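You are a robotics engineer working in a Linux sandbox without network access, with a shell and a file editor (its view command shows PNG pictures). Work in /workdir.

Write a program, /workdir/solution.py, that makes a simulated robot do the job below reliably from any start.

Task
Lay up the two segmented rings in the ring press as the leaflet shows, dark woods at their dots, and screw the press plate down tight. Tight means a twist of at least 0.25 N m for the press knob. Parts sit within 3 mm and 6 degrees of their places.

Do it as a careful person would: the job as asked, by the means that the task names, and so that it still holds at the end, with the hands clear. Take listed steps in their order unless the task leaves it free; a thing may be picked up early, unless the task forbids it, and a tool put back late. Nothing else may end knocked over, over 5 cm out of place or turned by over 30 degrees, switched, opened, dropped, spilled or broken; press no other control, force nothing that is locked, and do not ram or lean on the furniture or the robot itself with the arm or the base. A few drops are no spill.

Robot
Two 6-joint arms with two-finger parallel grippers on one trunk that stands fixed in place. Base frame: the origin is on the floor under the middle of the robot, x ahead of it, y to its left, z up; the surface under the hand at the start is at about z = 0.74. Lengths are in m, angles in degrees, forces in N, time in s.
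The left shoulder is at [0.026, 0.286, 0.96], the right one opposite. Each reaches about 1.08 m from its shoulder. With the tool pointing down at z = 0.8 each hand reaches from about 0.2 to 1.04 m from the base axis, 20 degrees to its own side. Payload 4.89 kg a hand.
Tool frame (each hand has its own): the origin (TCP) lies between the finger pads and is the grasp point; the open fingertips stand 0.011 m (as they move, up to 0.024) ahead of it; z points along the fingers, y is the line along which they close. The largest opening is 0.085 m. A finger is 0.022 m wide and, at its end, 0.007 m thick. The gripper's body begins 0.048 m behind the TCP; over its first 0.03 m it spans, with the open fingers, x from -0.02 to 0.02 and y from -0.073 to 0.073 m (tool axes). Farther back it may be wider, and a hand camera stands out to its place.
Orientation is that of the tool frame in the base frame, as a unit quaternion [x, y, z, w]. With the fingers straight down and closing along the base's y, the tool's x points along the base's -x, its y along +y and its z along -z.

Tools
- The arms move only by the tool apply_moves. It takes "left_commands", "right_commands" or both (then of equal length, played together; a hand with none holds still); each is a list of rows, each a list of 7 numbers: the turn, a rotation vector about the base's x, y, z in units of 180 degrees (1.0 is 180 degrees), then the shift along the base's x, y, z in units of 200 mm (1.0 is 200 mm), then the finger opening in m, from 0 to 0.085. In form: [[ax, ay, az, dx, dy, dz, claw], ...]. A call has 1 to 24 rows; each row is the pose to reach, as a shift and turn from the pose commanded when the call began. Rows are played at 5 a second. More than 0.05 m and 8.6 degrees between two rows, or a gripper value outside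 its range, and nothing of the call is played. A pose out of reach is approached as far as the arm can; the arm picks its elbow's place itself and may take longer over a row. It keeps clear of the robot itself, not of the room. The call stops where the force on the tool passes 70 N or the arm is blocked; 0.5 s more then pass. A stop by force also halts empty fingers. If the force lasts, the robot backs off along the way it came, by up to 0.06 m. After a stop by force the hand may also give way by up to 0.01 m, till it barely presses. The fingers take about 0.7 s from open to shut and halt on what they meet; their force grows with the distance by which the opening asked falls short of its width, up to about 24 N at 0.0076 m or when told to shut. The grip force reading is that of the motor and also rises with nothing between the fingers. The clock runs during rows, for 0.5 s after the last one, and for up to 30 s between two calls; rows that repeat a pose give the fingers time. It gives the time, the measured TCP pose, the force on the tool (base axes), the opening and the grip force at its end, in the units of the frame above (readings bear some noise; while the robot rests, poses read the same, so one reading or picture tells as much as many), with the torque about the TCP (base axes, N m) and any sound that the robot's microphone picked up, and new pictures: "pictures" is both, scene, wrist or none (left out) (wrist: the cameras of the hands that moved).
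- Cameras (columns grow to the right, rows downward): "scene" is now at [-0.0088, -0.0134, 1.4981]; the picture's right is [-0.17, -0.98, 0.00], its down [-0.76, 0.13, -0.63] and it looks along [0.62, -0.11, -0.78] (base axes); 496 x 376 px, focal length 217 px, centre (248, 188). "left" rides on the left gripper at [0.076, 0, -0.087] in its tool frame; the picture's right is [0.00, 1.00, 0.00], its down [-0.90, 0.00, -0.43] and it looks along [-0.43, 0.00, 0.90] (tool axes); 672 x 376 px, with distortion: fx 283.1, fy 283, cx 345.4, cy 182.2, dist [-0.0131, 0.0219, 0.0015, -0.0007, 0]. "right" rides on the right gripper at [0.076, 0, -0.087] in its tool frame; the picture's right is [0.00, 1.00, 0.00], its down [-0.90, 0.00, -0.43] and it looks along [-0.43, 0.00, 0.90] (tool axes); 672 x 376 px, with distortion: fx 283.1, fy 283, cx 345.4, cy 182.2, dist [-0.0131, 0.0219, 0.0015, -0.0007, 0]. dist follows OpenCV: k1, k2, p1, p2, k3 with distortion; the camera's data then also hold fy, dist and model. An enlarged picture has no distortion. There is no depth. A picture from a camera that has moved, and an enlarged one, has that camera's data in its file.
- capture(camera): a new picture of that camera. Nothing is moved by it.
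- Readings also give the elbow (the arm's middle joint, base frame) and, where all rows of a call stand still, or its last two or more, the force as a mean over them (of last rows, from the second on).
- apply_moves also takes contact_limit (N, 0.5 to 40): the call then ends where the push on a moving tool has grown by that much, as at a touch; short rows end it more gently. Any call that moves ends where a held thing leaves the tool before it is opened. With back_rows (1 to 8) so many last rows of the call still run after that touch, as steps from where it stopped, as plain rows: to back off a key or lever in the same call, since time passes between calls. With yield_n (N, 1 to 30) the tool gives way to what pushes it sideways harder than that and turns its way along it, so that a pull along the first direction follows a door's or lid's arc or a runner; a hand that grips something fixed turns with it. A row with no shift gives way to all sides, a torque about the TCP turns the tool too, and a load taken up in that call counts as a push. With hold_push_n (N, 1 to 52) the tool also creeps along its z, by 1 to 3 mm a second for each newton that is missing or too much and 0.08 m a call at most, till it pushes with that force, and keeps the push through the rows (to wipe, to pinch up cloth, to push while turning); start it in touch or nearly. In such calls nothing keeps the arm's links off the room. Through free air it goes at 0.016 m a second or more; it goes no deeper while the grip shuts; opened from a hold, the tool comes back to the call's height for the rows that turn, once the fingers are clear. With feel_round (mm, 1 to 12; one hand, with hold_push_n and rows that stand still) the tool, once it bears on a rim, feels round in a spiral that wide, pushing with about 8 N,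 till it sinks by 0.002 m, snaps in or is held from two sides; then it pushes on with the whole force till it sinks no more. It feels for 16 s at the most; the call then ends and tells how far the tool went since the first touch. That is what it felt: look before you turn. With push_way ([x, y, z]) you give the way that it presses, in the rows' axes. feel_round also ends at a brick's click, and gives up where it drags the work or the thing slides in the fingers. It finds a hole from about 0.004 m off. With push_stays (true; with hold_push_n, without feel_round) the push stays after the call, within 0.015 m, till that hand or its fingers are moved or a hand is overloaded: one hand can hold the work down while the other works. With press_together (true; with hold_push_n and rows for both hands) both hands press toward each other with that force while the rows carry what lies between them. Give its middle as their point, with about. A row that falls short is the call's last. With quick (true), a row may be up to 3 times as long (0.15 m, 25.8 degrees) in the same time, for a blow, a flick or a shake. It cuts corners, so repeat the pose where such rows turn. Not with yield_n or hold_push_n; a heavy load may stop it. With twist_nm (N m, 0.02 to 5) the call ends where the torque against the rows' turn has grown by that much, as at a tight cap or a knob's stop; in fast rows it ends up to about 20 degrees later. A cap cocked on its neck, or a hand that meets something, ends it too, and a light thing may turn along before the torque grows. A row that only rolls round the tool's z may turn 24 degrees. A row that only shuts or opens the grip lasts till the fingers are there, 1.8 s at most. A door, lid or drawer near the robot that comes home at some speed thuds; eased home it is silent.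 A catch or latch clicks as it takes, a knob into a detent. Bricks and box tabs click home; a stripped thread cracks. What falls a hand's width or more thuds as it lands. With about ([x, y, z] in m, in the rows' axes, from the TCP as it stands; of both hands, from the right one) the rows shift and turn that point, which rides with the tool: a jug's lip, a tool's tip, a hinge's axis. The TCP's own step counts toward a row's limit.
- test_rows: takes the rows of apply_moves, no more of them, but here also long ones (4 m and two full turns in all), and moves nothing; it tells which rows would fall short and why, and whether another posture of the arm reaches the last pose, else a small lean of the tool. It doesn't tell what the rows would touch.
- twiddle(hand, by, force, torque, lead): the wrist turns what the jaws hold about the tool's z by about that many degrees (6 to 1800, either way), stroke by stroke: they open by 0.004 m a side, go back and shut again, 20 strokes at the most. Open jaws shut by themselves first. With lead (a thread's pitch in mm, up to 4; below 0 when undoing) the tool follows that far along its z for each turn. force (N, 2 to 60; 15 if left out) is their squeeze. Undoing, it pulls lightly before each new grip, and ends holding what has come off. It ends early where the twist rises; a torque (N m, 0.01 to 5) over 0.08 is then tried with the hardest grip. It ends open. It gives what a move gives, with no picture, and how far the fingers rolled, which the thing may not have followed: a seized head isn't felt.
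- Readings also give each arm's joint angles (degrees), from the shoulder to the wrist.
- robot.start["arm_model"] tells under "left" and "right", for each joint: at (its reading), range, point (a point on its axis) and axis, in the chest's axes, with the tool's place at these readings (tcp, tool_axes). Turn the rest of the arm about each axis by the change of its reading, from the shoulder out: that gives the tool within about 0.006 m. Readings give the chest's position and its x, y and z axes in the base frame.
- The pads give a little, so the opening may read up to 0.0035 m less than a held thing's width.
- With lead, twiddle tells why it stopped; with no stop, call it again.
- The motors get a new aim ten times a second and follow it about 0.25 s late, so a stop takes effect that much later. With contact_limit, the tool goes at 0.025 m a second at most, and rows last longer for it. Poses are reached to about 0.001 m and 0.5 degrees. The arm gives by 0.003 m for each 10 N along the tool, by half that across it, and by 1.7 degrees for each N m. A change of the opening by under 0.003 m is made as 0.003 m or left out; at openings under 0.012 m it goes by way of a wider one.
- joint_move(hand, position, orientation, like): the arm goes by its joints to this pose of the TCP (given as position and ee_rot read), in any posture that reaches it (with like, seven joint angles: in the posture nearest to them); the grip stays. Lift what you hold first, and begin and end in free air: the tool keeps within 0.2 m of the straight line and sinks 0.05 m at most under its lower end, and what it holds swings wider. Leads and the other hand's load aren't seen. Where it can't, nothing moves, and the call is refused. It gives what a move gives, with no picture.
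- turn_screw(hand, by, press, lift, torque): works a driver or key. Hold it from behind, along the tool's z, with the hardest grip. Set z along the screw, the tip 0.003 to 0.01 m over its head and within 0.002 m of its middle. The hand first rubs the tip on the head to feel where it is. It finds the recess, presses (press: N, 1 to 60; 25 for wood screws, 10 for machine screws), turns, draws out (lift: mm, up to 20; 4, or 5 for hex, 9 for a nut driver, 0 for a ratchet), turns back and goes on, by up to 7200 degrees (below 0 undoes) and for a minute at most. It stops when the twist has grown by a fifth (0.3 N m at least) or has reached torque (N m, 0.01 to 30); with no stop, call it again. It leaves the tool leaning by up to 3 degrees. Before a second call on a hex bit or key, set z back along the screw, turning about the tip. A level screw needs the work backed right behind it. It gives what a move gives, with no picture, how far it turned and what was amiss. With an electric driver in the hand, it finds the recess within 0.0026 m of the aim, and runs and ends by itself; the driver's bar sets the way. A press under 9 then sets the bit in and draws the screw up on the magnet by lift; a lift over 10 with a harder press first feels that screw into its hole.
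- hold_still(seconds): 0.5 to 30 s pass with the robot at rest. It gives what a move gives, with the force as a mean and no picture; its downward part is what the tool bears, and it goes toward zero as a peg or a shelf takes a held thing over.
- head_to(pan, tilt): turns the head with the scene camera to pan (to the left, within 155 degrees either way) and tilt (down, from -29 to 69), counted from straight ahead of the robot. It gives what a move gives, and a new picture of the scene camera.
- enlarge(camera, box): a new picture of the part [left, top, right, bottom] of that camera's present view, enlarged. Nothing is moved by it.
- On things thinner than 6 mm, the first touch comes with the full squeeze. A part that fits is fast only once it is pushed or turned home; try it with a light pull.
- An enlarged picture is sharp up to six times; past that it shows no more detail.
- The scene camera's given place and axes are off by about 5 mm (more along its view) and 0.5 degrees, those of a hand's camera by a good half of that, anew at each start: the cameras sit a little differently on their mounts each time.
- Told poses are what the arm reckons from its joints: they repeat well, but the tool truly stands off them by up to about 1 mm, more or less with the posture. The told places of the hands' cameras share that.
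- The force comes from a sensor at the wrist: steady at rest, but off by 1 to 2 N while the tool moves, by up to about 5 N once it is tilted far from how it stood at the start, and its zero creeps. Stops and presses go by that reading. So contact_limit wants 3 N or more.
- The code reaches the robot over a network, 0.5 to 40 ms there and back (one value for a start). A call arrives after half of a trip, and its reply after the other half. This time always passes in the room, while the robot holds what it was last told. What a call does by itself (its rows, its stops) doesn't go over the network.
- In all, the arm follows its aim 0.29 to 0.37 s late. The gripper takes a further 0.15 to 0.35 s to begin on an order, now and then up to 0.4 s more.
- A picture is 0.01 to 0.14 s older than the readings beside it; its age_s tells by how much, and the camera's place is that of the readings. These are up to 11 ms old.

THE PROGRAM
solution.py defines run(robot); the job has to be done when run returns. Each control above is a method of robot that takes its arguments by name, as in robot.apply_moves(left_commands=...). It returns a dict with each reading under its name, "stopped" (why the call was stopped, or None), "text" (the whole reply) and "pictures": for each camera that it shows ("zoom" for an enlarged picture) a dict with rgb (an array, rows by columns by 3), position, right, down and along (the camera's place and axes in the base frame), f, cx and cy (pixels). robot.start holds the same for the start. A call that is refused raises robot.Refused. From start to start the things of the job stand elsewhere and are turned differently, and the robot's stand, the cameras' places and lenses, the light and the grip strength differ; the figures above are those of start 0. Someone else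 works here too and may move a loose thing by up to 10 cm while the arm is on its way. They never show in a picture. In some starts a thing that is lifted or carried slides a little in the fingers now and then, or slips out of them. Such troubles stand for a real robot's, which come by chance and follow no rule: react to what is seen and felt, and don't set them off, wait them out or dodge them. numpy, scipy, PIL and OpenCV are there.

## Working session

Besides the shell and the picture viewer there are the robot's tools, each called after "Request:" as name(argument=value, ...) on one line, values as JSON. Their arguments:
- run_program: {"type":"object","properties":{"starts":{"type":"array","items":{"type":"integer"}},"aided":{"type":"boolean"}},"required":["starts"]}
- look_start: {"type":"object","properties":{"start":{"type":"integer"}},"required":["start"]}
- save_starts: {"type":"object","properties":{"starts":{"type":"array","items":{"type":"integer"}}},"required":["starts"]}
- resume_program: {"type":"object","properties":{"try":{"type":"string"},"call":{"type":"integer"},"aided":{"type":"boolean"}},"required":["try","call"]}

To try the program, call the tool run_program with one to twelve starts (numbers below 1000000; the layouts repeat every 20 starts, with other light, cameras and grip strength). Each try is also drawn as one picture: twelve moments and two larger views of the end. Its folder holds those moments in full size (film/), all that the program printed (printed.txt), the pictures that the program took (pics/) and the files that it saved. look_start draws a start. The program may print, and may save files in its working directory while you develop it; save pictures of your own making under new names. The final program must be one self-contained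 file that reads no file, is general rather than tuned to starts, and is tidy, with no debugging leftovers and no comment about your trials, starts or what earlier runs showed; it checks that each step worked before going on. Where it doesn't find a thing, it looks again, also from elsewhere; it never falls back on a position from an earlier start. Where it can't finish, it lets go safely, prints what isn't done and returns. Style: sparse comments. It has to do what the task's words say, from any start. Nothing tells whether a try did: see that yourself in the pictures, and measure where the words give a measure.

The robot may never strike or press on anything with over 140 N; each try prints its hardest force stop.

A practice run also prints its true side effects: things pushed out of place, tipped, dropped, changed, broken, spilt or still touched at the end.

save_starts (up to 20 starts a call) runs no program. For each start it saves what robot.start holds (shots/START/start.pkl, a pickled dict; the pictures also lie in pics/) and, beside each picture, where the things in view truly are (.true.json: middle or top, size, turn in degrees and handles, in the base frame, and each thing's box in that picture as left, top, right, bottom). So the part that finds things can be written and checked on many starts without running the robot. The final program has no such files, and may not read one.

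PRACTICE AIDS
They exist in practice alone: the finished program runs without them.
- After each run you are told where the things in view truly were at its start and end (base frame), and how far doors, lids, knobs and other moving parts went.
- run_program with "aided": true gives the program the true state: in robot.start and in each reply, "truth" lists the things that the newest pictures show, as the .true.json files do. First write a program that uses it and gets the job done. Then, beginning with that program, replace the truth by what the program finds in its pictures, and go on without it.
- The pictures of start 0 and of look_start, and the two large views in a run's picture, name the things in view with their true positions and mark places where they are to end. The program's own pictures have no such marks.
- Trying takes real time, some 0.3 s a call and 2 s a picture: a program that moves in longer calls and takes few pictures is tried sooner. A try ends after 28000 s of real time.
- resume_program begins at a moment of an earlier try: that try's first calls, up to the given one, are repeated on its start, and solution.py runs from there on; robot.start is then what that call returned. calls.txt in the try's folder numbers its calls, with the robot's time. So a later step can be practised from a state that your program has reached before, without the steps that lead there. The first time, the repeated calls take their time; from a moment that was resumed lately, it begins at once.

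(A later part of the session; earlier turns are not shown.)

```bash
cd /workdir; sed -n 1,520p solution.py
```

```text
"""Lay up two segmented rings in the ring press and screw the press plate down."""
import itertools
from collections import Counter
from contextlib import suppress
from dataclasses import dataclass, field
from functools import cached_property, lru_cache

import cv2
import numpy as np
from scipy import ndimage
from scipy.optimize import least_squares, linear_sum_assignment
from scipy.spatial import ConvexHull, distance
from scipy.spatial.transform import Rotation as Rot

UP = np.array([0.0, 0.0, 1.0])
TABLE_GUESS = 0.74

# Sizes of the press and the parts, in m.
BASE_HALF, BASE_H = 0.100, 0.018
FENCE_IN, FENCE_TOP_IN, FENCE_OUT, FENCE_H = 0.063, 0.0644, 0.070, 0.006
DOT_R, BROWN_DOT_AT, PURPLE_DOT_AT = 0.007, 0.0833, 0.0883
ROD_R, ROD_H, PITCH_MM = 0.004, 0.087, 1.25
SEG_W, SEG_H = 0.026, 0.020
SEG_LENGTH = {"walnut": 0.051, "maple": 0.051, "purpleheart": 0.056, "cherry": 0.056}
PLATE_R, PLATE_H, HUB_R, HUB_TOP = 0.070, 0.012, 0.018, 0.030
WASHER_R, WASHER_H, BORE_R = 0.014, 0.008, 0.0044
KNOB_R, KNOB_LOBE, KNOB_ACROSS, KNOB_H = 0.021, 0.0018, 0.0415, 0.0265
NECK_R, NECK_H = 0.011, 0.0155
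HEIGHT = {**dict.fromkeys(SEG_LENGTH, SEG_H), "plate": HUB_TOP, "washer": WASHER_H, "knob": KNOB_H}

# wood: (ring, angle of its first place from a brown dot, radius of a segment's middle)
LAYUP = {
    "walnut": (0, 0.0, 0.0493),
    "maple": (0, 45.0, 0.0493),
    "purpleheart": (1, 22.5, 0.0555),
    "cherry": (1, 67.5, 0.0555),
}


class Setback(Exception):
    """A step did not work, but may be tried again."""


class Trouble(Exception):
    """The job cannot go on."""


def rot_z(degrees):
    c, s = np.cos(np.radians(degrees)), np.sin(np.radians(degrees))
    return np.array([[c, -s, 0], [s, c, 0], [0, 0, 1]])


def rot_y(degrees):
    c, s = np.cos(np.radians(degrees)), np.sin(np.radians(degrees))
    return np.array([[c, 0, s], [0, 1, 0], [-s, 0, c]])


def rot_x(degrees):
    c, s = np.cos(np.radians(degrees)), np.sin(np.radians(degrees))
    return np.array([[1, 0, 0], [0, c, -s], [0, s, c]])


def heading(degrees):
    return rot_z(degrees)[:, 0]


def bearing(v):
    return np.degrees(np.arctan2(v[1], v[0]))


def wrap(degrees, period=360.0):
    return (degrees + period / 2) % period - period / 2


def flat_distance(a, b):
    return np.hypot(a[0] - b[0], a[1] - b[1])


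def ring_of(radius, count, start=0.0):
    a = np.radians(start) + np.arange(count) * 2 * np.pi / count
    return np.c_[radius * np.cos(a), radius * np.sin(a), np.zeros(count)]


def box(x, y, z):
    return np.array(list(itertools.product(x, y, z)))


def prism(outline, low, high):
    return np.vstack([outline + low * UP, outline + high * UP])


# ---------------------------------------------------------------- hands

LENS = np.array([0.076, 0.0, -0.087])
LENS_TILT = 25.6
WIDE = 0.085
BALL = np.vstack([ring_of(1, 16), ring_of(0.87, 12) - 0.5 * UP, ring_of(0.5, 8) - 0.87 * UP, [-UP]])


@dataclass(frozen=True)
class Pose:
    """A TCP pose. A positive lean lifts the camera's side of the hand; yaw counts whole turns."""
    at: np.ndarray
    yaw: float = 0.0
    lean: float = 0.0
    roll: float = 0.0

    @cached_property
    def axes(self):
        return rot_z(self.yaw) @ rot_y(180 + self.lean) @ rot_x(self.roll)

    @property
    def angles(self):
        return np.array([self.yaw, self.lean, self.roll])

    def moved(self, shift=0.0, yaw=0.0):
        return Pose(self.at + shift, self.yaw + yaw, self.lean, self.roll)

    def level(self, z):
        return self.moved((z - self.at[2]) * UP)

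    def backed(self, by):
        """The pose as far up as it gets without a move across the pads."""
        up = UP - self.axes[2, 1] * self.axes[:, 1]
        return self.moved(by * up / np.linalg.norm(up))

    def toward(self, other, share):
        return Pose(self.at + share * (other.at - self.at), *(self.angles + share * (other.angles - self.angles)))

    def steps_to(self, other, stride):
        yaw, lean, roll = np.abs(other.angles - self.angles)
        count = max(np.linalg.norm(other.at - self.at) / stride, np.hypot(yaw + roll, lean) / 8)
        count = int(np.ceil(count - 1e-6))
        return [self.toward(other, (i + 1) / count) for i in range(count)]


def pose_with(point, target, *angles):
    """The pose that brings a point of the tool frame to the target."""
    return Pose(target - Pose(target, *angles).axes @ point, *angles)


def angles_of(axes, near):
    """The yaw nearest to near, the lean and the roll of a hand with these axes."""
    yaw = near + wrap(bearing(-axes[:, 0]) - near)
    lean = np.degrees(np.arcsin(np.clip(axes[2, 0], -1, 1)))
    return yaw, lean, bearing((axes[:, 1] @ Pose(UP, yaw, lean).axes)[1:])


def looking_at(point, away, yaw, lean, aside=0.0):
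    """The pose from which the hand's camera has a point just above the fingers, or so many degrees aside."""
    sight = rot_y(8 - LENS_TILT) @ [0, np.sin(np.radians(aside)), np.cos(np.radians(aside))]
    return pose_with(LENS + away * sight, point, yaw, lean)


def tip_reach(opening):
    return np.sqrt(0.0575 ** 2 - (opening / 2 - 0.0055) ** 2) - 0.0329


def finger_solids(opening):
    """Convex pieces of both fingers and the palm, as corners in the tool frame."""
    h, tip = opening / 2, tip_reach(opening)
    one = [
        box((-0.011, 0.011), (h, h + 0.0075), (tip - 0.038, tip)),
        box((-0.0075, 0.0075), (h, h + 0.0135), (tip - 0.040, tip - 0.006)),
        box((-0.0145, 0.0145), (h + 0.001, h + 0.033), (tip - 0.058, tip - 0.040)),
        np.vstack([box((-0.0135, 0.0135), (h + 0.019, h + 0.033), [tip - 0.052]),
                   box((-0.0135, 0.0135), (0.045, 0.071), [-0.085])]),
        np.vstack([box((-0.0195, 0.0195), (h + 0.001, h + 0.016), [tip - 0.046]),
                   box((-0.0195, 0.0195), (0.005, 0.021), [-0.080])]),
    ]
    palm = np.vstack([box((-0.014, 0.014), (-0.020, 0.020), [-0.050]),
                      box((-0.014, 0.014), (-0.044, 0.044), [-0.085])])
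    return one + [solid * [1, -1, 1] for solid in one] + [palm]


WRIST_SOLIDS = [
    prism(ring_of(0.043, 8), -0.200, -0.090),
    box((0.064, 0.103), (-0.030, 0.030), (-0.116, -0.077)),
    box((-0.057, -0.033), (-0.015, 0.015), (-0.117, -0.074)),
]


def edge_points(solids, spacing):
    """Points along all lines between the corners of each solid."""
    points = [np.linspace(a, b, 2 + int(np.linalg.norm(a - b) / spacing))
              for solid in solids for a, b in itertools.combinations(solid, 2)]
    points = np.vstack(points)
    return points[np.unique(np.round(points / spacing * 2), axis=0, return_index=True)[1]]


@lru_cache(maxsize=None)
def hand_points(opening):
    return np.vstack([edge_points(finger_solids(opening), 0.005), edge_points(WRIST_SOLIDS, 0.015)])


class Arm:
    UPPER_AND_FORE, WRIST_ASIDE, WRIST_AHEAD, WRIST_TO_TCP = 0.817, 0.127, 0.100, 0.242

    def __init__(self, robot, side):
        start = robot.start
        self.robot, self.side = robot, side
        self.sign = 1 if side == "left" else -1
        self.shoulder = np.add(start["chest position"], start["arm_model"][side]["point"][0])
        self.home = Pose(np.array([0.42, 0.45 * self.sign, 1.10]))
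        self.mount = np.zeros(6)
        self.grip = WIDE
        self.read(start)
        self.aim_at, self.aim_axes = self.at, self.axes
        self.pose = self.measured()

    def read(self, reply):
        self.reply = reply
        self.at = np.array(reply[self.side + "_position"])
        self.axes = Rot.from_quat(reply[self.side + "_ee_rot"]).as_matrix()
        self.opening = reply[self.side + "_opening"]
        self.twist = reply[self.side + "_torque"][2]
        self.joints = reply[self.side + "_joint angles"]

    def measured(self):
        return Pose(self.at, *angles_of(self.axes, self.sign * (self.joints[6] - self.joints[0])))

    def wrist(self, pose):
        """The wrist's three corners from the hand back, and the bearing of the arm."""
        along = pose.axes[:, 2]
        first = pose.at - self.WRIST_TO_TCP * along
        out = max(flat_distance(first, self.shoulder), 0.2)
        swing = bearing(first - self.shoulder) + self.sign * np.degrees(np.arcsin(self.WRIST_ASIDE / out))
        aside = heading(swing + 90)
        ahead = np.array([-along[2] * aside[1], along[2] * aside[0], along[0] * aside[1] - along[1] * aside[0]])
        second = first - self.WRIST_AHEAD * ahead / np.linalg.norm(ahead)
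        return first, second, second + self.sign * self.WRIST_ASIDE * aside, swing

    def slack(self, pose):
        """How well the pose lies within the arm's reach and its wrist's range; below 0 it does not."""
        first, second, third, swing = self.wrist(pose)
        span = np.linalg.norm(third - self.shoulder)
        roll = -bearing((first - second) @ pose.axes * [-1, 1, 1])
        roll = pose.yaw - swing + wrap(roll - pose.yaw + swing)
        return min(self.UPPER_AND_FORE - 0.008 - span, span - 0.22, (171 - abs(roll)) * 0.003,
                   self.sign * pose.at[1] + 0.25)

    def unwound(self, pose):
        """The same pose with the whole turns that suit the wrist."""
        swing = self.wrist(pose)[3]
        return pose.moved(yaw=swing + wrap(pose.yaw - swing) - pose.yaw)

    def body(self, pose, opening):
        """Points on the hand and the wrist's housings."""
        first, second, third, _ = self.wrist(pose)
        knuckles = np.array([pose.at - 0.19 * pose.axes[:, 2], first, first + 0.2 * (first - second),
                             second, (second + third) / 2, third])
        return np.vstack([hand_points(round(opening, 3)) @ pose.axes.T + pose.at,
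                          (knuckles[:, None] + 0.056 * BALL).reshape(-1, 3)])

    def go(self, *poses, grip=None, stride=0.04, settle=0, **options):
        """Play a path through the poses. Returns whether it ran to its end."""
        if grip is not None:
            self.grip = min(grip, WIDE)
        path = []
        for start, end in zip((self.pose,) + poses, poses):
            path += start.steps_to(end, stride)
        path = path or [self.pose]
        path += path[-1:] * settle
        for first in range(0, len(path), 20):
            if not self.play(path[first:first + 20], options):
                return False
        return True

    def play(self, path, options):
        rows = [[*Rot.from_matrix(pose.axes @ self.aim_axes.T).as_rotvec() / np.pi,
                 *(pose.at - self.aim_at) / 0.2, self.grip] for pose in path]
        commands = {self.side + "_commands": np.array(rows).tolist()}
        self.read(self.robot.apply_moves(**commands, **options))
        end = path[-1]
        miss = Rot.from_matrix(self.axes @ end.axes.T)
        arrived = np.linalg.norm(self.at - end.at) < 0.004 and np.degrees(miss.magnitude()) < 2
        if self.reply["stopped"] or not arrived:
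            self.resync()
            return False
        # The commanded pose is not reported, so its estimate is drawn gently to the readings.
        self.pose = end
        self.aim_at = end.at + 0.2 * (self.at - end.at)
        self.aim_axes = Rot.from_rotvec(0.2 * miss.as_rotvec()).as_matrix() @ end.axes
        return True

    def resync(self):
        self.aim_at, self.aim_axes, self.pose = self.at, self.axes, self.measured()

    def shot(self):
        shot = Shot(self.robot.capture(camera=self.side)["pictures"][self.side], self.mount)
        shot.cover([self.at + solid @ self.axes.T for solid in finger_solids(self.opening)], 0.002)
        return shot


# ---------------------------------------------------------------- pictures

TO_TONES = np.float32([[1, -1, 0], [0, 1, -1], [1 / 3, 1 / 3, 1 / 3]])
DARK, GLARE = 4, 250


class Shot:
    """A picture with its camera; mount is the camera's error on its bracket (shift, turn)."""

    def __init__(self, picture, mount=np.zeros(6)):
        self.rgb = cv2.GaussianBlur(np.asarray(picture["rgb"], np.float32), (0, 0), 0.8)
        self.size = np.array(self.rgb.shape[1::-1])
        self.focal = np.array([picture["f"], picture.get("fy", picture["f"])])
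        self.centre = np.array([picture["cx"], picture["cy"]]) - 0.5
        self.distortion = picture.get("dist")
        self.told_at = np.array(picture["position"])
        self.told_axes = Rot.from_matrix(np.c_[picture["right"], picture["down"], picture["along"]]).as_matrix()
        self.covered = np.zeros(self.rgb.shape[:2], np.uint8)
        self.remount(mount)

    def remount(self, mount):
        self.at = self.told_at + self.told_axes @ mount[:3]
        self.axes = self.told_axes @ Rot.from_rotvec(mount[3:]).as_matrix()

    def project(self, points):
        local = (points - self.at) @ self.axes
        xy = np.clip(local[..., :2] / np.maximum(local[..., 2:], 0.01), -4, 4)
        if self.distortion is not None:
            k1, k2, p1, p2, k3 = self.distortion
            x, y = xy[..., 0], xy[..., 1]
            r = np.minimum(x * x + y * y, 2.5)
            gain = 1 + r * (k1 + r * (k2 + r * k3))
            xy = np.stack([x * gain + 2 * p1 * x * y + p2 * (r + 2 * x * x),
                           y * gain + 2 * p2 * x * y + p1 * (r + 2 * y * y)], -1)
        return xy * self.focal + self.centre

    def on_level(self, uv, z):
        """About where a pixel's ray meets the level z; the lens's distortion is left out."""
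        ray = self.axes @ np.append((uv - self.centre) / self.focal, 1)
        return self.at + ray * (z - self.at[2]) / min(ray[2], -0.05)

    def pixels_per_metre(self, point):
        return self.focal[0] / max((point - self.at) @ self.axes[:, 2], 0.02)

    def stencil(self, solids, margin=0.0):
        mask = np.zeros_like(self.covered)
        for solid in solids:
            hull = cv2.convexHull(np.round(self.project(solid) * 8).astype(np.int32))
            cv2.fillConvexPoly(mask, hull, 1, shift=3)
            if margin:
                width = int(2 * margin * self.pixels_per_metre(solid.mean(0))) + 1
                cv2.polylines(mask, [hull], True, 1, width, shift=3)
        return mask

    def cover(self, solids, margin):
        self.covered |= self.stencil(solids, margin)

    @staticmethod
    def sample(image, uv):
        flat = uv.reshape(-1, uv.shape[-2], 2).astype(np.float32)
        values = cv2.remap(image, flat[..., 0], flat[..., 1], cv2.INTER_LINEAR, borderMode=cv2.BORDER_REPLICATE)
        return values.reshape(uv.shape[:-1] + image.shape[2:])

    def sees(self, uv, mask=None):
        inside = ((uv > 2) & (uv < self.size - 3)).all(-1)
        covered = self.covered if mask is None else self.covered | mask
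        return inside & (self.sample(covered, uv) == 0)

    @cached_property
    def tones(self):
        """Redness, yellowness and lightness of each pixel."""
        return np.log(self.rgb + DARK) @ TO_TONES.T

    def grey(self, table_points, mask=None):
        """The table's tone: the commonest greyish one at these points."""
        uv = self.project(table_points)
        seen = self.sample(self.tones, uv)[self.sees(uv, mask)]
        if len(seen) < 30:
            seen = self.tones[::16, ::16].reshape(-1, 3)
        alike = distance.cdist(seen[:, :2], seen[:, :2]) < 0.04
        grey = seen[(alike.sum(1) * np.exp(-(seen[:, :2] ** 2).sum(1) / 0.25 ** 2)).argmax()]
        for _ in range(2):
            grey = np.median(seen[np.linalg.norm(seen[:, :2] - grey[:2], axis=1) < 0.06], 0)
        return grey

    def grain(self):
        """The cosine and sine of twice the angle of each pixel's gradient, fading where that is weak."""
        down, right = np.gradient(np.sqrt(self.rgb), axis=(0, 1))
        xx, yy, xy = ((a * b).sum(2) for a, b in ((right, right), (down, down), (right, down)))
        return np.dstack([xx - yy, 2 * xy]) / (xx + yy + 0.2 ** 2)[..., None]

    def nearest_edges(self, uv, normals, reach):
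        """Offsets along the normals to the clearest edges within reach pixels, and their contrast."""
        along = np.arange(-reach - 1.5, reach + 1.51, 0.5)
        profile = self.sample(np.sqrt(self.rgb), uv[:, None] + normals[:, None] * along[:, None])
        contrast = np.linalg.norm(profile[:, 4:] - profile[:, :-4], axis=2)
        along = along[2:-2]
        middle = contrast[:, 1:-1]
        peaks = (middle >= contrast[:, :-2]) & (middle >= contrast[:, 2:])
        best = (peaks * np.sqrt(middle) * np.exp(-(along[1:-1] / reach) ** 2)).argmax(1)
        rows = np.arange(len(uv))
        before, top, after = (contrast[rows, best + k] for k in range(3))
        fine = np.clip(0.5 * (before - after) / (before - 2 * top + after - 1e-6), -1, 1)
        return along[best + 1] + 0.5 * fine, top * peaks[rows, best]


def table_grid(middle, half_x, half_y, z, cell):
    x, y = np.meshgrid(np.arange(-half_x, half_x, cell), np.arange(-half_y, half_y, cell), indexing="ij")
    return np.dstack([x + middle[0], y + middle[1], np.full_like(x, z)])


def circle_edges(middle, radius, count=20):
    """Edges are arrays of points, each with a second point a little way along the edge."""
    return np.stack([ring_of(radius, count), ring_of(radius, count, 1.0)], 1) + middle


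def line_edges(a, b, count=8):
    shares = np.linspace(0.1, 0.9, count)[:, None, None] + np.array([[0.0], [0.01]])
    return a + shares * (b - a)


def fit_edges(views, start, spread, reaches):
    """Fit parameters so that model edges fall on picture edges.

    views: (shot, mask, edges) each, with edges(parameters) giving the model's edges for that shot.
    spread: how far each parameter may be expected from its start. reaches: search widths in pixels.
    Returns the parameters and, for each view, which edge points were seen and which were met.
    """
    start, spread = np.array(start, float), np.array(spread, float)
    x = start.copy()
    for reach in reaches:
        slopes, gaps, weights, report = [], [], [], []
        for shot, mask, edges in views:
            trials = [shot.project(edges(x + nudge)[:, 0]) for nudge in np.diag(spread * 1e-2)]
            ends = shot.project(edges(x))
            uv, tangents = ends[:, 0], ends[:, 1] - ends[:, 0]
            normals = tangents[:, ::-1] * [1, -1] / (np.linalg.norm(tangents, axis=1, keepdims=True) + 1e-9)
            gap, contrast = shot.nearest_edges(uv, normals, reach)
            seen = shot.sees(uv, mask)
            slopes.append(np.array([((t - uv) * normals).sum(1) * 1e2 for t in trials]).T)
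            gaps.append(gap)
            weights.append(seen * np.clip((contrast - 0.12) / 0.6, 0, 1))
            report.append((seen, seen & (contrast > 0.2) & (np.abs(gap) < 1.0)))
        slope, gap, weight = np.vstack(slopes), np.concatenate(gaps), np.concatenate(weights)
        step = np.zeros(len(x))
        for softness in (0.6, 0.3, 0.15, 0.15):
            w = weight / (1 + ((gap - slope @ step) / max(0.4, softness * reach)) ** 2)
            step = np.linalg.solve(slope.T @ (slope * w[:, None]) + np.eye(len(x)),
                                   slope.T @ (w * gap) - (x - start) / spread)
        x += step * spread
    return x, report


# ---------------------------------------------------------------- the press

def octagon(apothem, yaw):
    return ring_of(apothem / np.cos(np.pi / 8), 8, yaw + 22.5)


def press_edges(x):
    """Edges of the dots and the fence; x is the middle of the base's top and the angle of a brown dot."""
    middle, yaw = x[:3], x[3]
    dots = np.vstack([ring_of(BROWN_DOT_AT, 4, yaw), ring_of(PURPLE_DOT_AT, 4, yaw + 22.5)]) + middle
    edges = [circle_edges(dot, DOT_R, 16) for dot in dots]
    for apothem in (FENCE_OUT, FENCE_TOP_IN):
        corners = octagon(apothem, yaw) + middle + FENCE_H * UP
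        edges += [line_edges(corners[i - 1], corners[i], 6) for i in range(8)]
    return np.vstack(edges)


def spot_press(shot):
    """The best match of the empty press in a picture: its score and pose."""
    cell, z = 0.0025, TABLE_GUESS + BASE_H
    grid = table_grid((0.68, 0.0), 0.45, 0.55, z, cell)
    uv = shot.project(grid)
    tones = shot.sample(shot.tones - shot.grey(grid[::10, ::10]), uv) * shot.sees(uv)[..., None]
    wood = (np.clip(tones[..., 1], -0.2, 0.35) * (tones[..., 2] > -0.35)).astype(np.float32)
    patch = table_grid((0, 0), 0.115, 0.115, 0.0, cell)
    best = (-1.0, None)
    for yaw in range(-45, 45, 3):
        local = patch @ rot_z(yaw)
        model = (np.abs(local).max(2) < BASE_HALF).astype(np.float32)
        apothem = (local @ ring_of(1, 8).T).max(2)
        model[(apothem > FENCE_IN) & (apothem < FENCE_OUT)] = 0.3
        for dot in np.vstack([ring_of(BROWN_DOT_AT, 4), ring_of(PURPLE_DOT_AT, 4, 22.5)]):
            model[np.linalg.norm(local - dot, axis=2) < DOT_R] = -0.3
        match = cv2.matchTemplate(wood, model, cv2.TM_CCOEFF_NORMED)
        match *= cv2.matchTemplate(wood, model, cv2.TM_CCOEFF) > 0.1 * model.var() * model.size
        i, j = np.unravel_index(match.argmax(), match.shape)
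        if match[i, j] > best[0]:
            best = (match[i, j], np.append(grid[i, j] - patch[0, 0], yaw))
    return best


def fit_press(shot, guess, spread, reaches, mask=None):
    """The press's pose as this picture shows it, and the share of its visible edges that were met."""
    pose, [(seen, met)] = fit_edges([(shot, mask, press_edges)], guess, spread, reaches)
    return pose, met.sum() / max(seen.sum(), 40)


def calibrate(close, far):
    """The press's pose and the camera's mounting error, from pictures at different turns and places of the hand."""
    sightings = []
    for shot in close:
        pose, score = fit_press(shot, spot_press(shot)[1], [0.01, 0.01, 0.005, 3], (10, 7, 5, 4, 3, 2, 2))
        if score > 0.7:
            sightings.append((shot, pose, shot.project(press_edges(pose)[::8, 0])))
    if len(sightings) < 3:
        return None, None, 0.0

    def edges_for(shot):
        def edges(x):
            shot.remount(x[4:])
            return press_edges(x[:4])
        return edges

    def misfit(x):
        gaps = [shot.project(edges_for(shot)(x)[::8, 0]) - uv for shot, _, uv in sightings]
        return np.append(gaps, x[4:] / spread[4:])

    spread = np.array([0.01, 0.01, 0.003, 3] + [0.003] * 3 + [0.005] * 3)
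    x = least_squares(misfit, np.append(sightings[0][1], np.zeros(6)), x_scale=spread, loss="soft_l1").x
    for shots in (close, close + far):
        x, report = fit_edges([(shot, None, edges_for(shot)) for shot in shots], x, spread, (4, 3, 2, 2))
    for shot in close + far:
        shot.remount(x[4:])
```

Request:
run_program(starts=[760,781,802,823,844,865,886,907,928,949,970,997])

```text
start 760: the program ran to its end; ended at 690 s after 349 calls; force stops 0; side effects: none; picture: runs/042_start760/film.png
truly, at the start (base frame, m): walnut segment middle [0.517, -0.292, 0.75], turned 1.0 degrees; walnut segment middle [0.732, -0.389, 0.75], turned 177.0 degrees; walnut segment middle [0.601, 0.159, 0.75], turned 179.0 degrees; walnut segment middle [0.602, -0.342, 0.75], turned 169.0 degrees; maple segment middle [0.484, 0.013, 0.75], turned -23.0 degrees; maple segment middle [0.672, 0.165, 0.75], turned -159.0 degrees; maple segment middle [0.431, -0.251, 0.75], turned 115.0 degrees; maple segment middle [0.424, 0.07, 0.75], turned -8.0 degrees; purpleheart segment middle [0.661, 0.073, 0.75], turned 173.0 degrees; purpleheart segment middle [0.678, -0.276, 0.75], turned -1.0 degrees; purpleheart segment middle [0.614, -0.272, 0.75], turned -129.0 degrees; purpleheart segment middle [0.781, -0.395, 0.75], turned 179.0 degrees; cherry segment middle [0.584, 0.074, 0.75], turned -173.0 degrees; cherry segment middle [0.819, -0.149, 0.75], turned -15.0 degrees; cherry segment middle [0.73, 0.069, 0.75], turned 103.0 degrees; cherry segment middle [0.738, 0.175, 0.75], turned -10.0 degrees
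truly, at the end (base frame, m): walnut segment middle [0.62, -0.106, 0.768], turned 180.0 degrees; walnut segment middle [0.67, -0.155, 0.768], turned -90.0 degrees; maple segment middle [0.635, -0.14, 0.768], turned -135.0 degrees; purpleheart segment middle [0.649, -0.055, 0.788], turned 113.0 degrees; purpleheart segment middle [0.619, -0.127, 0.788], turned -157.0 degrees; purpleheart segment middle [0.691, -0.157, 0.788], turned -68.0 degrees; cherry segment middle [0.649, -0.157, 0.788], turned -112.0 degrees; cherry segment middle [0.691, -0.054, 0.788], turned 68.0 degrees; cherry segment middle [0.618, -0.085, 0.788], turned 158.0 degrees; press plate middle [0.67, -0.106, 0.813], turned -116.0 degrees; nylon washer middle [0.67, -0.105, 0.832], turned 7.0 degrees; press knob middle [0.67, -0.105, 0.849], turned 139.0 degrees; walnut spacer middle [0.585, 0.425, 0.786], turned -90.0 degrees; walnut spacer middle [0.585, 0.375, 0.786], turned -90.0 degrees; walnut spacer middle [0.585, 0.325, 0.786], turned -90.0 degrees; balance weight middle [0.55, 0.5, 0.75], turned 180.0 degrees
Done: both rings are laid up and the press plate is screwed down tight.

start 781: the program ran to its end; ended at 682 s after 342 calls; force stops 0; side effects: none; picture: runs/042_start781/film.png
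truly, at the start (base frame, m): walnut segment middle [0.509, -0.053, 0.75], turned -98.0 degrees; walnut segment middle [0.694, -0.206, 0.75], turned 153.0 degrees; walnut segment middle [0.511, 0.304, 0.75], turned 36.0 degrees; walnut segment middle [0.608, -0.207, 0.75], turned 164.0 degrees; maple segment middle [0.52, 0.103, 0.75], turned 107.0 degrees; maple segment middle [0.673, 0.35, 0.75], turned -139.0 degrees; maple segment middle [0.414, -0.156, 0.75], turned 172.0 degrees; maple segment middle [0.391, 0.244, 0.75], turned -150.0 degrees; purpleheart segment middle [0.671, 0.226, 0.75], turned 153.0 degrees; purpleheart segment middle [0.683, -0.129, 0.75], turned 5.0 degrees; purpleheart segment middle [0.588, -0.118, 0.75], turned -177.0 degrees; purpleheart segment middle [0.785, -0.224, 0.75], turned 140.0 degrees; cherry segment middle [0.524, 0.191, 0.75], turned 164.0 degrees; cherry segment middle [0.754, -0.108, 0.75], turned 177.0 degrees; cherry segment middle [0.732, 0.197, 0.75], turned 178.0 degrees; cherry segment middle [0.735, 0.291, 0.75], turned 2.0 degrees
truly, at the end (base frame, m): walnut segment middle [0.621, 0.045, 0.768], turned 180.0 degrees; walnut segment middle [0.67, -0.005, 0.768], turned -90.0 degrees; maple segment middle [0.636, 0.01, 0.768], turned -135.0 degrees; purpleheart segment middle [0.619, 0.023, 0.788], turned -158.0 degrees; purpleheart segment middle [0.691, -0.006, 0.788], turned -67.0 degrees; purpleheart segment middle [0.649, 0.095, 0.788], turned 113.0 degrees; cherry segment middle [0.649, -0.006, 0.788], turned -113.0 degrees; cherry segment middle [0.619, 0.066, 0.788], turned 158.0 degrees; press plate middle [0.67, 0.044, 0.813], turned -91.0 degrees; nylon washer middle [0.67, 0.045, 0.832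], turned -114.0 degrees; press knob middle [0.67, 0.045, 0.849], turned -87.0 degrees; walnut spacer middle [0.585, 0.475, 0.786], turned -90.0 degrees; walnut spacer middle [0.585, 0.425, 0.786], turned -90.0 degrees; walnut spacer middle [0.585, 0.525, 0.786], turned -90.0 degrees; walnut spacer middle [0.585, 0.575, 0.786], turned -90.0 degrees; peg board middle [0.585, 0.5, 0.754], turned -90.0 degrees
Done: both rings are laid up and the press plate is screwed down tight.

start 802: the program ran to its end; ended at 729 s after 350 calls; force stops 0; side effects: none; picture: runs/042_start802/film.png
truly, at the start (base frame, m): walnut segment middle [0.45, -0.08, 0.75], turned -144.0 degrees; walnut segment middle [0.674, -0.217, 0.75], turned -159.0 degrees; walnut segment middle [0.585, 0.217, 0.75], turned -8.0 degrees; walnut segment middle [0.504, -0.171, 0.75], turned 33.0 degrees; maple segment middle [0.486, 0.032, 0.75], turned 148.0 degrees; maple segment middle [0.655, 0.323, 0.75], turned -175.0 degrees; maple segment middle [0.353, -0.117, 0.75], turned 47.0 degrees; maple segment middle [0.561, 0.287, 0.75], turned -15.0 degrees; purpleheart segment middle [0.64, 0.212, 0.75], turned 167.0 degrees; purpleheart segment middle [0.533, -0.097, 0.75], turned -1.0 degrees; purpleheart segment middle [0.654, -0.133, 0.75], turned 48.0 degrees; purpleheart segment middle [0.84, -0.082, 0.75], turned 101.0 degrees; cherry segment middle [0.499, 0.196, 0.75], turned -30.0 degrees; cherry segment middle [0.759, -0.096, 0.75], turned 136.0 degrees; cherry segment middle [0.718, 0.215, 0.75], turned -158.0 degrees; cherry segment middle [0.719, 0.335, 0.75], turned 167.0 degrees
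truly, at the end (base frame, m): walnut segment middle [0.621, 0.045, 0.768], turned -180.0 degrees; walnut segment middle [0.67, -0.004, 0.768], turned -90.0 degrees; maple segment middle [0.635, 0.01, 0.768], turned -135.0 degrees; purpleheart segment middle [0.692, -0.006, 0.788], turned -68.0 degrees; purpleheart segment middle [0.62, 0.024, 0.788], turned -158.0 degrees; cherry segment middle [0.721, 0.024, 0.788], turned -22.0 degrees; cherry segment middle [0.649, -0.006, 0.788], turned -113.0 degrees; cherry segment middle [0.619, 0.066, 0.788], turned 157.0 degrees; press plate middle [0.67, 0.045, 0.813], turned -96.0 degrees; nylon washer middle [0.669, 0.045, 0.832], turned -141.0 degrees; press knob middle [0.67, 0.045, 0.849], turned -138.0 degrees; walnut spacer middle [0.585, 0.425, 0.786], turned -90.0 degrees; walnut spacer middle [0.585, 0.475, 0.786], turned -90.0 degrees; walnut spacer middle [0.585, 0.525, 0.786], turned -90.0 degrees; walnut spacer middle [0.585, 0.575, 0.786], turned -90.0 degrees; peg board middle [0.585, 0.5, 0.754], turned -90.0 degrees
Trying again: a walnut is not where it was
Done: both rings are laid up and the press plate is screwed down tight.

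start 823: the program ran to its end; ended at 766 s after 380 calls; force stops 0; side effects: none; picture: runs/042_start823/film.png
truly, at the start (base frame, m): walnut segment middle [0.59, -0.079, 0.75], turned 16.0 degrees; walnut segment middle [0.755, -0.324, 0.75], turned -104.0 degrees; walnut segment middle [0.616, 0.237, 0.75], turned -83.0 degrees; walnut segment middle [0.604, -0.218, 0.75], turned 14.0 degrees; maple segment middle [0.609, 0.042, 0.75], turned -78.0 degrees; maple segment middle [0.753, 0.246, 0.75], turned -172.0 degrees; maple segment middle [0.564, -0.288, 0.75], turned -52.0 degrees; maple segment middle [0.614, 0.123, 0.75], turned 177.0 degrees; purpleheart segment middle [0.762, 0.114, 0.75], turned -174.0 degrees; purpleheart segment middle [0.761, -0.213, 0.75], turned -1.0 degrees; purpleheart segment middle [0.673, -0.211, 0.75], turned 122.0 degrees; purpleheart segment middle [0.837, -0.294, 0.75], turned -164.0 degrees; cherry segment middle [0.68, 0.16, 0.75], turned -128.0 degrees; cherry segment middle [0.844, -0.209, 0.75], turned -27.0 degrees; cherry segment middle [0.926, -0.001, 0.75], turned -176.0 degrees; cherry segment middle [0.808, 0.238, 0.75], turned 169.0 degrees
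truly, at the end (base frame, m): walnut segment middle [0.72, -0.056, 0.768], turned 180.0 degrees; maple segment middle [0.735, -0.09, 0.768], turned -135.0 degrees; purpleheart segment middle [0.791, -0.106, 0.788], turned -67.0 degrees; purpleheart segment middle [0.719, -0.076, 0.788], turned -158.0 degrees; cherry segment middle [0.748, -0.106, 0.788], turned -112.0 degrees; cherry segment middle [0.719, -0.034, 0.788], turned 157.0 degrees; cherry segment middle [0.821, -0.076, 0.788], turned -22.0 degrees; press plate middle [0.77, -0.056, 0.813], turned -105.0 degrees; nylon washer middle [0.769, -0.055, 0.832], turned 8.0 degrees; press knob middle [0.77, -0.055, 0.849], turned -84.0 degrees; walnut spacer middle [0.685, 0.475, 0.786], turned -90.0 degrees; walnut spacer middle [0.685, 0.425, 0.786], turned -90.0 degrees; walnut spacer middle [0.685, 0.375, 0.786], turned -90.0 degrees; walnut spacer middle [0.685, 0.325, 0.786], turned -90.0 degrees; peg board middle [0.685, 0.4, 0.754], turned -90.0 degrees
Trying again: a cherry is not where it was
Trying again: a washer lies otherwise than it seemed
Done: both rings are laid up and the press plate is screwed down tight.

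start 844: the program ran to its end; ended at 800 s after 378 calls; force stops 0; side effects: none; picture: runs/042_start844/film.png
truly, at the start (base frame, m): walnut segment middle [0.666, -0.109, 0.75], turned 1.0 degrees; walnut segment middle [0.879, -0.243, 0.75], turned 56.0 degrees; walnut segment middle [0.631, 0.249, 0.75], turned -85.0 degrees; walnut segment middle [0.778, -0.243, 0.75], turned -62.0 degrees; maple segment middle [0.589, 0.119, 0.75], turned -86.0 degrees; maple segment middle [0.771, 0.3, 0.75], turned 102.0 degrees; maple segment middle [0.599, -0.19, 0.75], turned 163.0 degrees; maple segment middle [0.585, 0.184, 0.75], turned -71.0 degrees; purpleheart segment middle [0.782, 0.195, 0.75], turned -175.0 degrees; purpleheart segment middle [0.764, -0.104, 0.75], turned -1.0 degrees; purpleheart segment middle [0.615, 0.0, 0.75], turned -16.0 degrees; purpleheart segment middle [0.892, -0.151, 0.75], turned 26.0 degrees; cherry segment middle [0.73, 0.207, 0.75], turned -170.0 degrees; cherry segment middle [0.833, -0.082, 0.75], turned -113.0 degrees; cherry segment middle [0.829, 0.2, 0.75], turned 173.0 degrees; cherry segment middle [0.832, 0.342, 0.75], turned -5.0 degrees
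truly, at the end (base frame, m): walnut segment middle [0.721, 0.044, 0.768], turned 180.0 degrees; walnut segment middle [0.77, -0.004, 0.768], turned -90.0 degrees; maple segment middle [0.736, 0.01, 0.768], turned -135.0 degrees; purpleheart segment middle [0.791, -0.006, 0.788], turned -68.0 degrees; purpleheart segment middle [0.749, 0.096, 0.788], turned 112.0 degrees; purpleheart segment middle [0.719, 0.024, 0.788], turned -157.0 degrees; cherry segment middle [0.748, -0.006, 0.788], turned -113.0 degrees; cherry segment middle [0.719, 0.066, 0.788], turned 157.0 degrees; press plate middle [0.771, 0.045, 0.813], turned 164.0 degrees; nylon washer middle [0.77, 0.045, 0.832], turned -120.0 degrees; press knob middle [0.77, 0.045, 0.849], turned -34.0 degrees; walnut spacer middle [0.685, 0.475, 0.786], turned -90.0 degrees; walnut spacer middle [0.685, 0.425, 0.786], turned -90.0 degrees; walnut spacer middle [0.685, 0.525, 0.786], turned -90.0 degrees; walnut spacer middle [0.685, 0.575, 0.786], turned -90.0 degrees; peg board middle [0.685, 0.5, 0.754], turned -90.0 degrees
Trying again: a purpleheart is not where it was
Done: both rings are laid up and the press plate is screwed down tight.

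start 865: the program ran to its end; ended at 715 s after 358 calls; force stops 0; side effects: none; picture: runs/042_start865/film.png
truly, at the start (base frame, m): walnut segment middle [0.322, -0.181, 0.75], turned 77.0 degrees; walnut segment middle [0.665, -0.224, 0.75], turned 64.0 degrees; walnut segment middle [0.427, 0.157, 0.75], turned 31.0 degrees; walnut segment middle [0.443, -0.265, 0.75], turned 169.0 degrees; maple segment middle [0.489, 0.218, 0.75], turned -11.0 degrees; maple segment middle [0.612, 0.22, 0.75], turned -178.0 degrees; maple segment middle [0.358, -0.248, 0.75], turned -117.0 degrees; maple segment middle [0.407, 0.285, 0.75], turned -76.0 degrees; purpleheart segment middle [0.566, 0.12, 0.75], turned 177.0 degrees; purpleheart segment middle [0.596, -0.232, 0.75], turned -30.0 degrees; purpleheart segment middle [0.429, -0.132, 0.75], turned -65.0 degrees; purpleheart segment middle [0.79, -0.208, 0.75], turned -5.0 degrees; cherry segment middle [0.435, 0.025, 0.75], turned -29.0 degrees; cherry segment middle [0.799, -0.116, 0.75], turned 18.0 degrees; cherry segment middle [0.63, 0.11, 0.75], turned 109.0 degrees; cherry segment middle [0.67, 0.198, 0.75], turned 2.0 degrees
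truly, at the end (base frame, m): walnut segment middle [0.62, -0.104, 0.768], turned -90.0 degrees; walnut segment middle [0.571, -0.055, 0.768], turned 180.0 degrees; maple segment middle [0.585, -0.09, 0.768], turned -135.0 degrees; purpleheart segment middle [0.599, -0.004, 0.788], turned 112.0 degrees; purpleheart segment middle [0.641, -0.106, 0.788], turned -68.0 degrees; purpleheart segment middle [0.569, -0.076, 0.788], turned -157.0 degrees; cherry segment middle [0.598, -0.107, 0.788], turned -112.0 degrees; cherry segment middle [0.57, -0.035, 0.788], turned 158.0 degrees; press plate middle [0.621, -0.055, 0.813], turned -118.0 degrees; nylon washer middle [0.621, -0.056, 0.832], turned -146.0 degrees; press knob middle [0.62, -0.055, 0.849], turned 29.0 degrees; walnut spacer middle [0.535, 0.425, 0.786], turned -90.0 degrees; walnut spacer middle [0.535, 0.475, 0.786], turned -90.0 degrees; walnut spacer middle [0.535, 0.375, 0.786], turned -90.0 degrees; walnut spacer middle [0.535, 0.325, 0.786], turned -90.0 degrees; balance weight middle [0.5, 0.55, 0.75], turned 180.0 degrees
Done: both rings are laid up and the press plate is screwed down tight.

start 886: the program ran to its end; ended at 691 s after 341 calls; force stops 0; side effects: none; picture: runs/042_start886/film.png
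truly, at the start (base frame, m): walnut segment middle [0.449, -0.072, 0.75], turned 99.0 degrees; walnut segment middle [0.487, -0.283, 0.75], turned 165.0 degrees; walnut segment middle [0.476, 0.31, 0.75], turned 5.0 degrees; walnut segment middle [0.562, -0.298, 0.75], turned 179.0 degrees; maple segment middle [0.501, 0.227, 0.75], turned -79.0 degrees; maple segment middle [0.618, 0.237, 0.75], turned 171.0 degrees; maple segment middle [0.418, -0.296, 0.75], turned 100.0 degrees; maple segment middle [0.399, 0.103, 0.75], turned 174.0 degrees; purpleheart segment middle [0.597, 0.141, 0.75], turned -114.0 degrees; purpleheart segment middle [0.611, -0.163, 0.75], turned -10.0 degrees; purpleheart segment middle [0.518, -0.154, 0.75], turned -174.0 degrees; purpleheart segment middle [0.753, -0.209, 0.75], turned 117.0 degrees; cherry segment middle [0.464, 0.148, 0.75], turned -103.0 degrees; cherry segment middle [0.673, -0.155, 0.75], turned 178.0 degrees; cherry segment middle [0.784, 0.047, 0.75], turned 172.0 degrees; cherry segment middle [0.677, 0.176, 0.75], turned -21.0 degrees
truly, at the end (base frame, m): walnut segment middle [0.571, -0.005, 0.768], turned -180.0 degrees; walnut segment middle [0.62, -0.055, 0.768], turned -90.0 degrees; maple segment middle [0.585, -0.04, 0.768], turned -135.0 degrees; purpleheart segment middle [0.642, -0.056, 0.788], turned -68.0 degrees; purpleheart segment middle [0.569, -0.026, 0.788], turned -157.0 degrees; purpleheart segment middle [0.599, 0.046, 0.788], turned 112.0 degrees; cherry segment middle [0.599, -0.057, 0.788], turned -113.0 degrees; cherry segment middle [0.568, 0.016, 0.788], turned 158.0 degrees; press plate middle [0.62, -0.006, 0.813], turned -132.0 degrees; nylon washer middle [0.62, -0.005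, 0.832], turned 58.0 degrees; press knob middle [0.62, -0.005, 0.849], turned -158.0 degrees; walnut spacer middle [0.535, 0.425, 0.786], turned -90.0 degrees; walnut spacer middle [0.535, 0.475, 0.786], turned -90.0 degrees; walnut spacer middle [0.535, 0.375, 0.786], turned -90.0 degrees; walnut spacer middle [0.535, 0.525, 0.786], turned -90.0 degrees; peg board middle [0.535, 0.45, 0.754], turned -90.0 degrees
Done: both rings are laid up and the press plate is screwed down tight.

start 907: the program ran to its end; ended at 695 s after 338 calls; force stops 0; side effects: none; picture: runs/042_start907/film.png
truly, at the start (base frame, m): walnut segment middle [0.47, 0.13, 0.75], turned -149.0 degrees; walnut segment middle [0.644, -0.067, 0.75], turned -173.0 degrees; walnut segment middle [0.646, 0.387, 0.75], turned -66.0 degrees; walnut segment middle [0.609, -0.149, 0.75], turned -160.0 degrees; maple segment middle [0.509, 0.202, 0.75], turned 133.0 degrees; maple segment middle [0.715, 0.328, 0.75], turned 77.0 degrees; maple segment middle [0.47, -0.142, 0.75], turned 15.0 degrees; maple segment middle [0.493, 0.289, 0.75], turned -101.0 degrees; purpleheart segment middle [0.655, 0.243, 0.75], turned 178.0 degrees; purpleheart segment middle [0.734, -0.091, 0.75], turned -5.0 degrees; purpleheart segment middle [0.564, -0.047, 0.75], turned -21.0 degrees; purpleheart segment middle [0.811, -0.197, 0.75], turned 39.0 degrees; cherry segment middle [0.594, 0.224, 0.75], turned 142.0 degrees; cherry segment middle [0.827, -0.045, 0.75], turned -1.0 degrees; cherry segment middle [0.723, 0.241, 0.75], turned 25.0 degrees; cherry segment middle [0.856, 0.425, 0.75], turned -151.0 degrees
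truly, at the end (base frame, m): walnut segment middle [0.621, 0.094, 0.768], turned -180.0 degrees; walnut segment middle [0.67, 0.047, 0.768], turned -90.0 degrees; maple segment middle [0.635, 0.06, 0.768], turned -135.0 degrees; purpleheart segment middle [0.619, 0.074, 0.788], turned -157.0 degrees; purpleheart segment middle [0.691, 0.045, 0.788], turned -67.0 degrees; cherry segment middle [0.721, 0.074, 0.788], turned -23.0 degrees; cherry segment middle [0.618, 0.116, 0.788], turned 158.0 degrees; cherry segment middle [0.649, 0.044, 0.788], turned -112.0 degrees; press plate middle [0.67, 0.096, 0.813], turned -97.0 degrees; nylon washer middle [0.67, 0.095, 0.832], turned -37.0 degrees; press knob middle [0.67, 0.095, 0.849], turned 47.0 degrees; walnut spacer middle [0.585, 0.475, 0.786], turned -90.0 degrees; walnut spacer middle [0.585, 0.525, 0.786], turned -90.0 degrees; walnut spacer middle [0.585, 0.575, 0.786], turned -90.0 degrees; walnut spacer middle [0.585, 0.625, 0.786], turned -90.0 degrees; peg board middle [0.585, 0.55, 0.754], turned -90.0 degrees
Done: both rings are laid up and the press plate is screwed down tight.

start 928: the program ran to its end; ended at 833 s after 397 calls; force stops 0; side effects: none; picture: runs/042_start928/film.png
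truly, at the start (base frame, m): walnut segment middle [0.607, -0.151, 0.75], turned 25.0 degrees; walnut segment middle [0.69, -0.135, 0.75], turned -147.0 degrees; walnut segment middle [0.618, 0.238, 0.75], turned -174.0 degrees; walnut segment middle [0.698, -0.229, 0.75], turned -163.0 degrees; maple segment middle [0.61, 0.168, 0.75], turned 67.0 degrees; maple segment middle [0.752, 0.315, 0.75], turned 63.0 degrees; maple segment middle [0.602, -0.232, 0.75], turned -32.0 degrees; maple segment middle [0.607, 0.374, 0.75], turned 134.0 degrees; purpleheart segment middle [0.767, 0.242, 0.75], turned -169.0 degrees; purpleheart segment middle [0.757, -0.138, 0.75], turned 2.0 degrees; purpleheart segment middle [0.606, -0.021, 0.75], turned -158.0 degrees; purpleheart segment middle [0.894, -0.214, 0.75], turned 108.0 degrees; cherry segment middle [0.714, 0.202, 0.75], turned -179.0 degrees; cherry segment middle [0.888, -0.099, 0.75], turned -28.0 degrees; cherry segment middle [0.831, 0.272, 0.75], turned -162.0 degrees; cherry segment middle [0.87, 0.362, 0.75], turned 57.0 degrees
truly, at the end (base frame, m): walnut segment middle [0.721, 0.045, 0.768], turned 180.0 degrees; walnut segment middle [0.77, -0.004, 0.768], turned -90.0 degrees; maple segment middle [0.736, 0.011, 0.768], turned -135.0 degrees; purpleheart segment middle [0.792, -0.006, 0.788], turned -67.0 degrees; purpleheart segment middle [0.719, 0.024, 0.788], turned -157.0 degrees; cherry segment middle [0.719, 0.066, 0.788], turned 157.0 degrees; cherry segment middle [0.749, -0.006, 0.788], turned -113.0 degrees; cherry segment middle [0.821, 0.024, 0.788], turned -22.0 degrees; press plate middle [0.77, 0.045, 0.813], turned -109.0 degrees; nylon washer middle [0.77, 0.045, 0.832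], turned -34.0 degrees; press knob middle [0.77, 0.045, 0.849], turned -137.0 degrees; walnut spacer middle [0.685, 0.425, 0.786], turned -90.0 degrees; walnut spacer middle [0.685, 0.475, 0.786], turned -90.0 degrees; walnut spacer middle [0.685, 0.525, 0.786], turned -90.0 degrees; walnut spacer middle [0.685, 0.575, 0.786], turned -90.0 degrees; peg board middle [0.685, 0.5, 0.754], turned -90.0 degrees
Trying again: a maple has less room than it seemed
Trying again: a cherry slipped out
Done: both rings are laid up and the press plate is screwed down tight.

start 949: the program ran to its end; ended at 747 s after 367 calls; force stops 0; side effects: none; picture: runs/042_start949/film.png
truly, at the start (base frame, m): walnut segment middle [0.506, -0.095, 0.75], turned -80.0 degrees; walnut segment middle [0.787, -0.321, 0.75], turned -178.0 degrees; walnut segment middle [0.6, 0.143, 0.75], turned 72.0 degrees; walnut segment middle [0.54, -0.291, 0.75], turned -118.0 degrees; maple segment middle [0.536, 0.0, 0.75], turned 166.0 degrees; maple segment middle [0.731, 0.128, 0.75], turned -162.0 degrees; maple segment middle [0.502, -0.224, 0.75], turned 52.0 degrees; maple segment middle [0.438, 0.052, 0.75], turned -33.0 degrees; purpleheart segment middle [0.719, 0.053, 0.75], turned -146.0 degrees; purpleheart segment middle [0.753, -0.237, 0.75], turned 90.0 degrees; purpleheart segment middle [0.635, -0.267, 0.75], turned -105.0 degrees; purpleheart segment middle [0.856, -0.322, 0.75], turned -14.0 degrees; cherry segment middle [0.631, 0.088, 0.75], turned -87.0 degrees; cherry segment middle [0.836, -0.237, 0.75], turned 56.0 degrees; cherry segment middle [0.794, 0.056, 0.75], turned 175.0 degrees; cherry segment middle [0.74, 0.189, 0.75],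 turned 100.0 degrees
truly, at the end (base frame, m): walnut segment middle [0.671, -0.105, 0.768], turned 180.0 degrees; walnut segment middle [0.72, -0.154, 0.768], turned -90.0 degrees; maple segment middle [0.685, -0.14, 0.768], turned -135.0 degrees; purpleheart segment middle [0.699, -0.055, 0.788], turned 112.0 degrees; purpleheart segment middle [0.669, -0.126, 0.788], turned -158.0 degrees; purpleheart segment middle [0.741, -0.156, 0.788], turned -68.0 degrees; cherry segment middle [0.669, -0.084, 0.788], turned 157.0 degrees; cherry segment middle [0.699, -0.156, 0.788], turned -113.0 degrees; cherry segment middle [0.741, -0.054, 0.788], turned 67.0 degrees; press plate middle [0.72, -0.106, 0.813], turned -139.0 degrees; nylon washer middle [0.72, -0.105, 0.832], turned 24.0 degrees; press knob middle [0.72, -0.105, 0.849], turned -45.0 degrees; walnut spacer middle [0.635, 0.425, 0.786], turned -90.0 degrees; walnut spacer middle [0.635, 0.375, 0.786], turned -90.0 degrees; balance weight middle [0.6, 0.5, 0.75], turned 180.0 degrees; walnut spacer middle [0.635, 0.325, 0.786], turned -90.0 degrees
Trying again: a walnut slipped out
Trying again: a walnut is not where it was
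Done: both rings are laid up and the press plate is screwed down tight.

start 970: the program ran to its end; ended at 707 s after 352 calls; force stops 0; side effects: none; picture: runs/042_start970/film.png
truly, at the start (base frame, m): walnut segment middle [0.412, 0.054, 0.75], turned -119.0 degrees; walnut segment middle [0.618, -0.228, 0.75], turned 157.0 degrees; walnut segment middle [0.573, 0.314, 0.75], turned -11.0 degrees; walnut segment middle [0.437, -0.185, 0.75], turned 175.0 degrees; maple segment middle [0.473, 0.151, 0.75], turned 112.0 degrees; maple segment middle [0.667, 0.367, 0.75], turned -113.0 degrees; maple segment middle [0.448, -0.099, 0.75], turned -3.0 degrees; maple segment middle [0.455, 0.304, 0.75], turned 62.0 degrees; purpleheart segment middle [0.613, 0.212, 0.75], turned 175.0 degrees; purpleheart segment middle [0.614, -0.113, 0.75], turned 1.0 degrees; purpleheart segment middle [0.522, -0.136, 0.75], turned -159.0 degrees; purpleheart segment middle [0.699, -0.245, 0.75], turned -170.0 degrees; cherry segment middle [0.539, 0.188, 0.75], turned -179.0 degrees; cherry segment middle [0.775, -0.096, 0.75], turned 6.0 degrees; cherry segment middle [0.667, 0.195, 0.75], turned 175.0 degrees; cherry segment middle [0.675, 0.287, 0.75], turned -15.0 degrees
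truly, at the end (base frame, m): walnut segment middle [0.572, 0.045, 0.768], turned 180.0 degrees; walnut segment middle [0.62, -0.005, 0.768], turned -90.0 degrees; maple segment middle [0.585, 0.01, 0.768], turned -135.0 degrees; purpleheart segment middle [0.599, 0.095, 0.788], turned 113.0 degrees; purpleheart segment middle [0.641, -0.006, 0.788], turned -68.0 degrees; purpleheart segment middle [0.57, 0.024, 0.788], turned -157.0 degrees; cherry segment middle [0.599, -0.007, 0.788], turned -112.0 degrees; cherry segment middle [0.569, 0.066, 0.788], turned 157.0 degrees; press plate middle [0.621, 0.045, 0.813], turned -122.0 degrees; nylon washer middle [0.621, 0.045, 0.832], turned 148.0 degrees; press knob middle [0.62, 0.045, 0.849], turned -91.0 degrees; walnut spacer middle [0.535, 0.475, 0.786], turned -90.0 degrees; walnut spacer middle [0.535, 0.425, 0.786], turned -90.0 degrees; walnut spacer middle [0.535, 0.525, 0.786], turned -90.0 degrees; walnut spacer middle [0.535, 0.575, 0.786], turned -90.0 degrees; peg board middle [0.535, 0.5, 0.754], turned -90.0 degrees
Trying again: a washer slipped out
Done: both rings are laid up and the press plate is screwed down tight.

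start 997: the program ran to its end; ended at 754 s after 365 calls; force stops 0; side effects: none; picture: runs/042_start997/film.png
truly, at the start (base frame, m): walnut segment middle [0.447, -0.056, 0.75], turned -175.0 degrees; walnut segment middle [0.632, -0.232, 0.75], turned 2.0 degrees; walnut segment middle [0.645, 0.262, 0.75], turned 78.0 degrees; walnut segment middle [0.573, -0.222, 0.75], turned -168.0 degrees; maple segment middle [0.509, 0.2, 0.75], turned 3.0 degrees; maple segment middle [0.625, 0.331, 0.75], turned 177.0 degrees; maple segment middle [0.494, -0.269, 0.75], turned -131.0 degrees; maple segment middle [0.454, 0.372, 0.75], turned -177.0 degrees; purpleheart segment middle [0.618, 0.179, 0.75], turned -33.0 degrees; purpleheart segment middle [0.65, -0.158, 0.75], turned -3.0 degrees; purpleheart segment middle [0.512, -0.174, 0.75], turned -20.0 degrees; purpleheart segment middle [0.711, -0.292, 0.75], turned -10.0 degrees; cherry segment middle [0.488, 0.074, 0.75], turned 174.0 degrees; cherry segment middle [0.696, -0.136, 0.75], turned -6.0 degrees; cherry segment middle [0.786, 0.08, 0.75], turned 154.0 degrees; cherry segment middle [0.736, 0.33, 0.75], turned 33.0 degrees
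truly, at the end (base frame, m): walnut segment middle [0.62, -0.055, 0.768], turned -90.0 degrees; walnut segment middle [0.571, -0.006, 0.768], turned 180.0 degrees; maple segment middle [0.586, -0.04, 0.768], turned -135.0 degrees; purpleheart segment middle [0.569, -0.027, 0.788], turned -158.0 degrees; purpleheart segment middle [0.672, 0.016, 0.788], turned 23.0 degrees; purpleheart segment middle [0.641, -0.058, 0.788], turned -68.0 degrees; cherry segment middle [0.599, -0.057, 0.788], turned -113.0 degrees; cherry segment middle [0.672, -0.027, 0.788], turned -23.0 degrees; cherry segment middle [0.569, 0.016, 0.788], turned 157.0 degrees; press plate middle [0.62, -0.006, 0.813], turned -125.0 degrees; nylon washer middle [0.62, -0.005, 0.832], turned 27.0 degrees; press knob middle [0.62, -0.005, 0.849], turned -20.0 degrees; walnut spacer middle [0.535, 0.475, 0.786], turned -90.0 degrees; walnut spacer middle [0.535, 0.425, 0.786], turned -90.0 degrees; walnut spacer middle [0.535, 0.525, 0.786], turned -90.0 degrees; walnut spacer middle [0.535, 0.375, 0.786], turned -90.0 degrees
Done: both rings are laid up and the press plate is screwed down tight.
```

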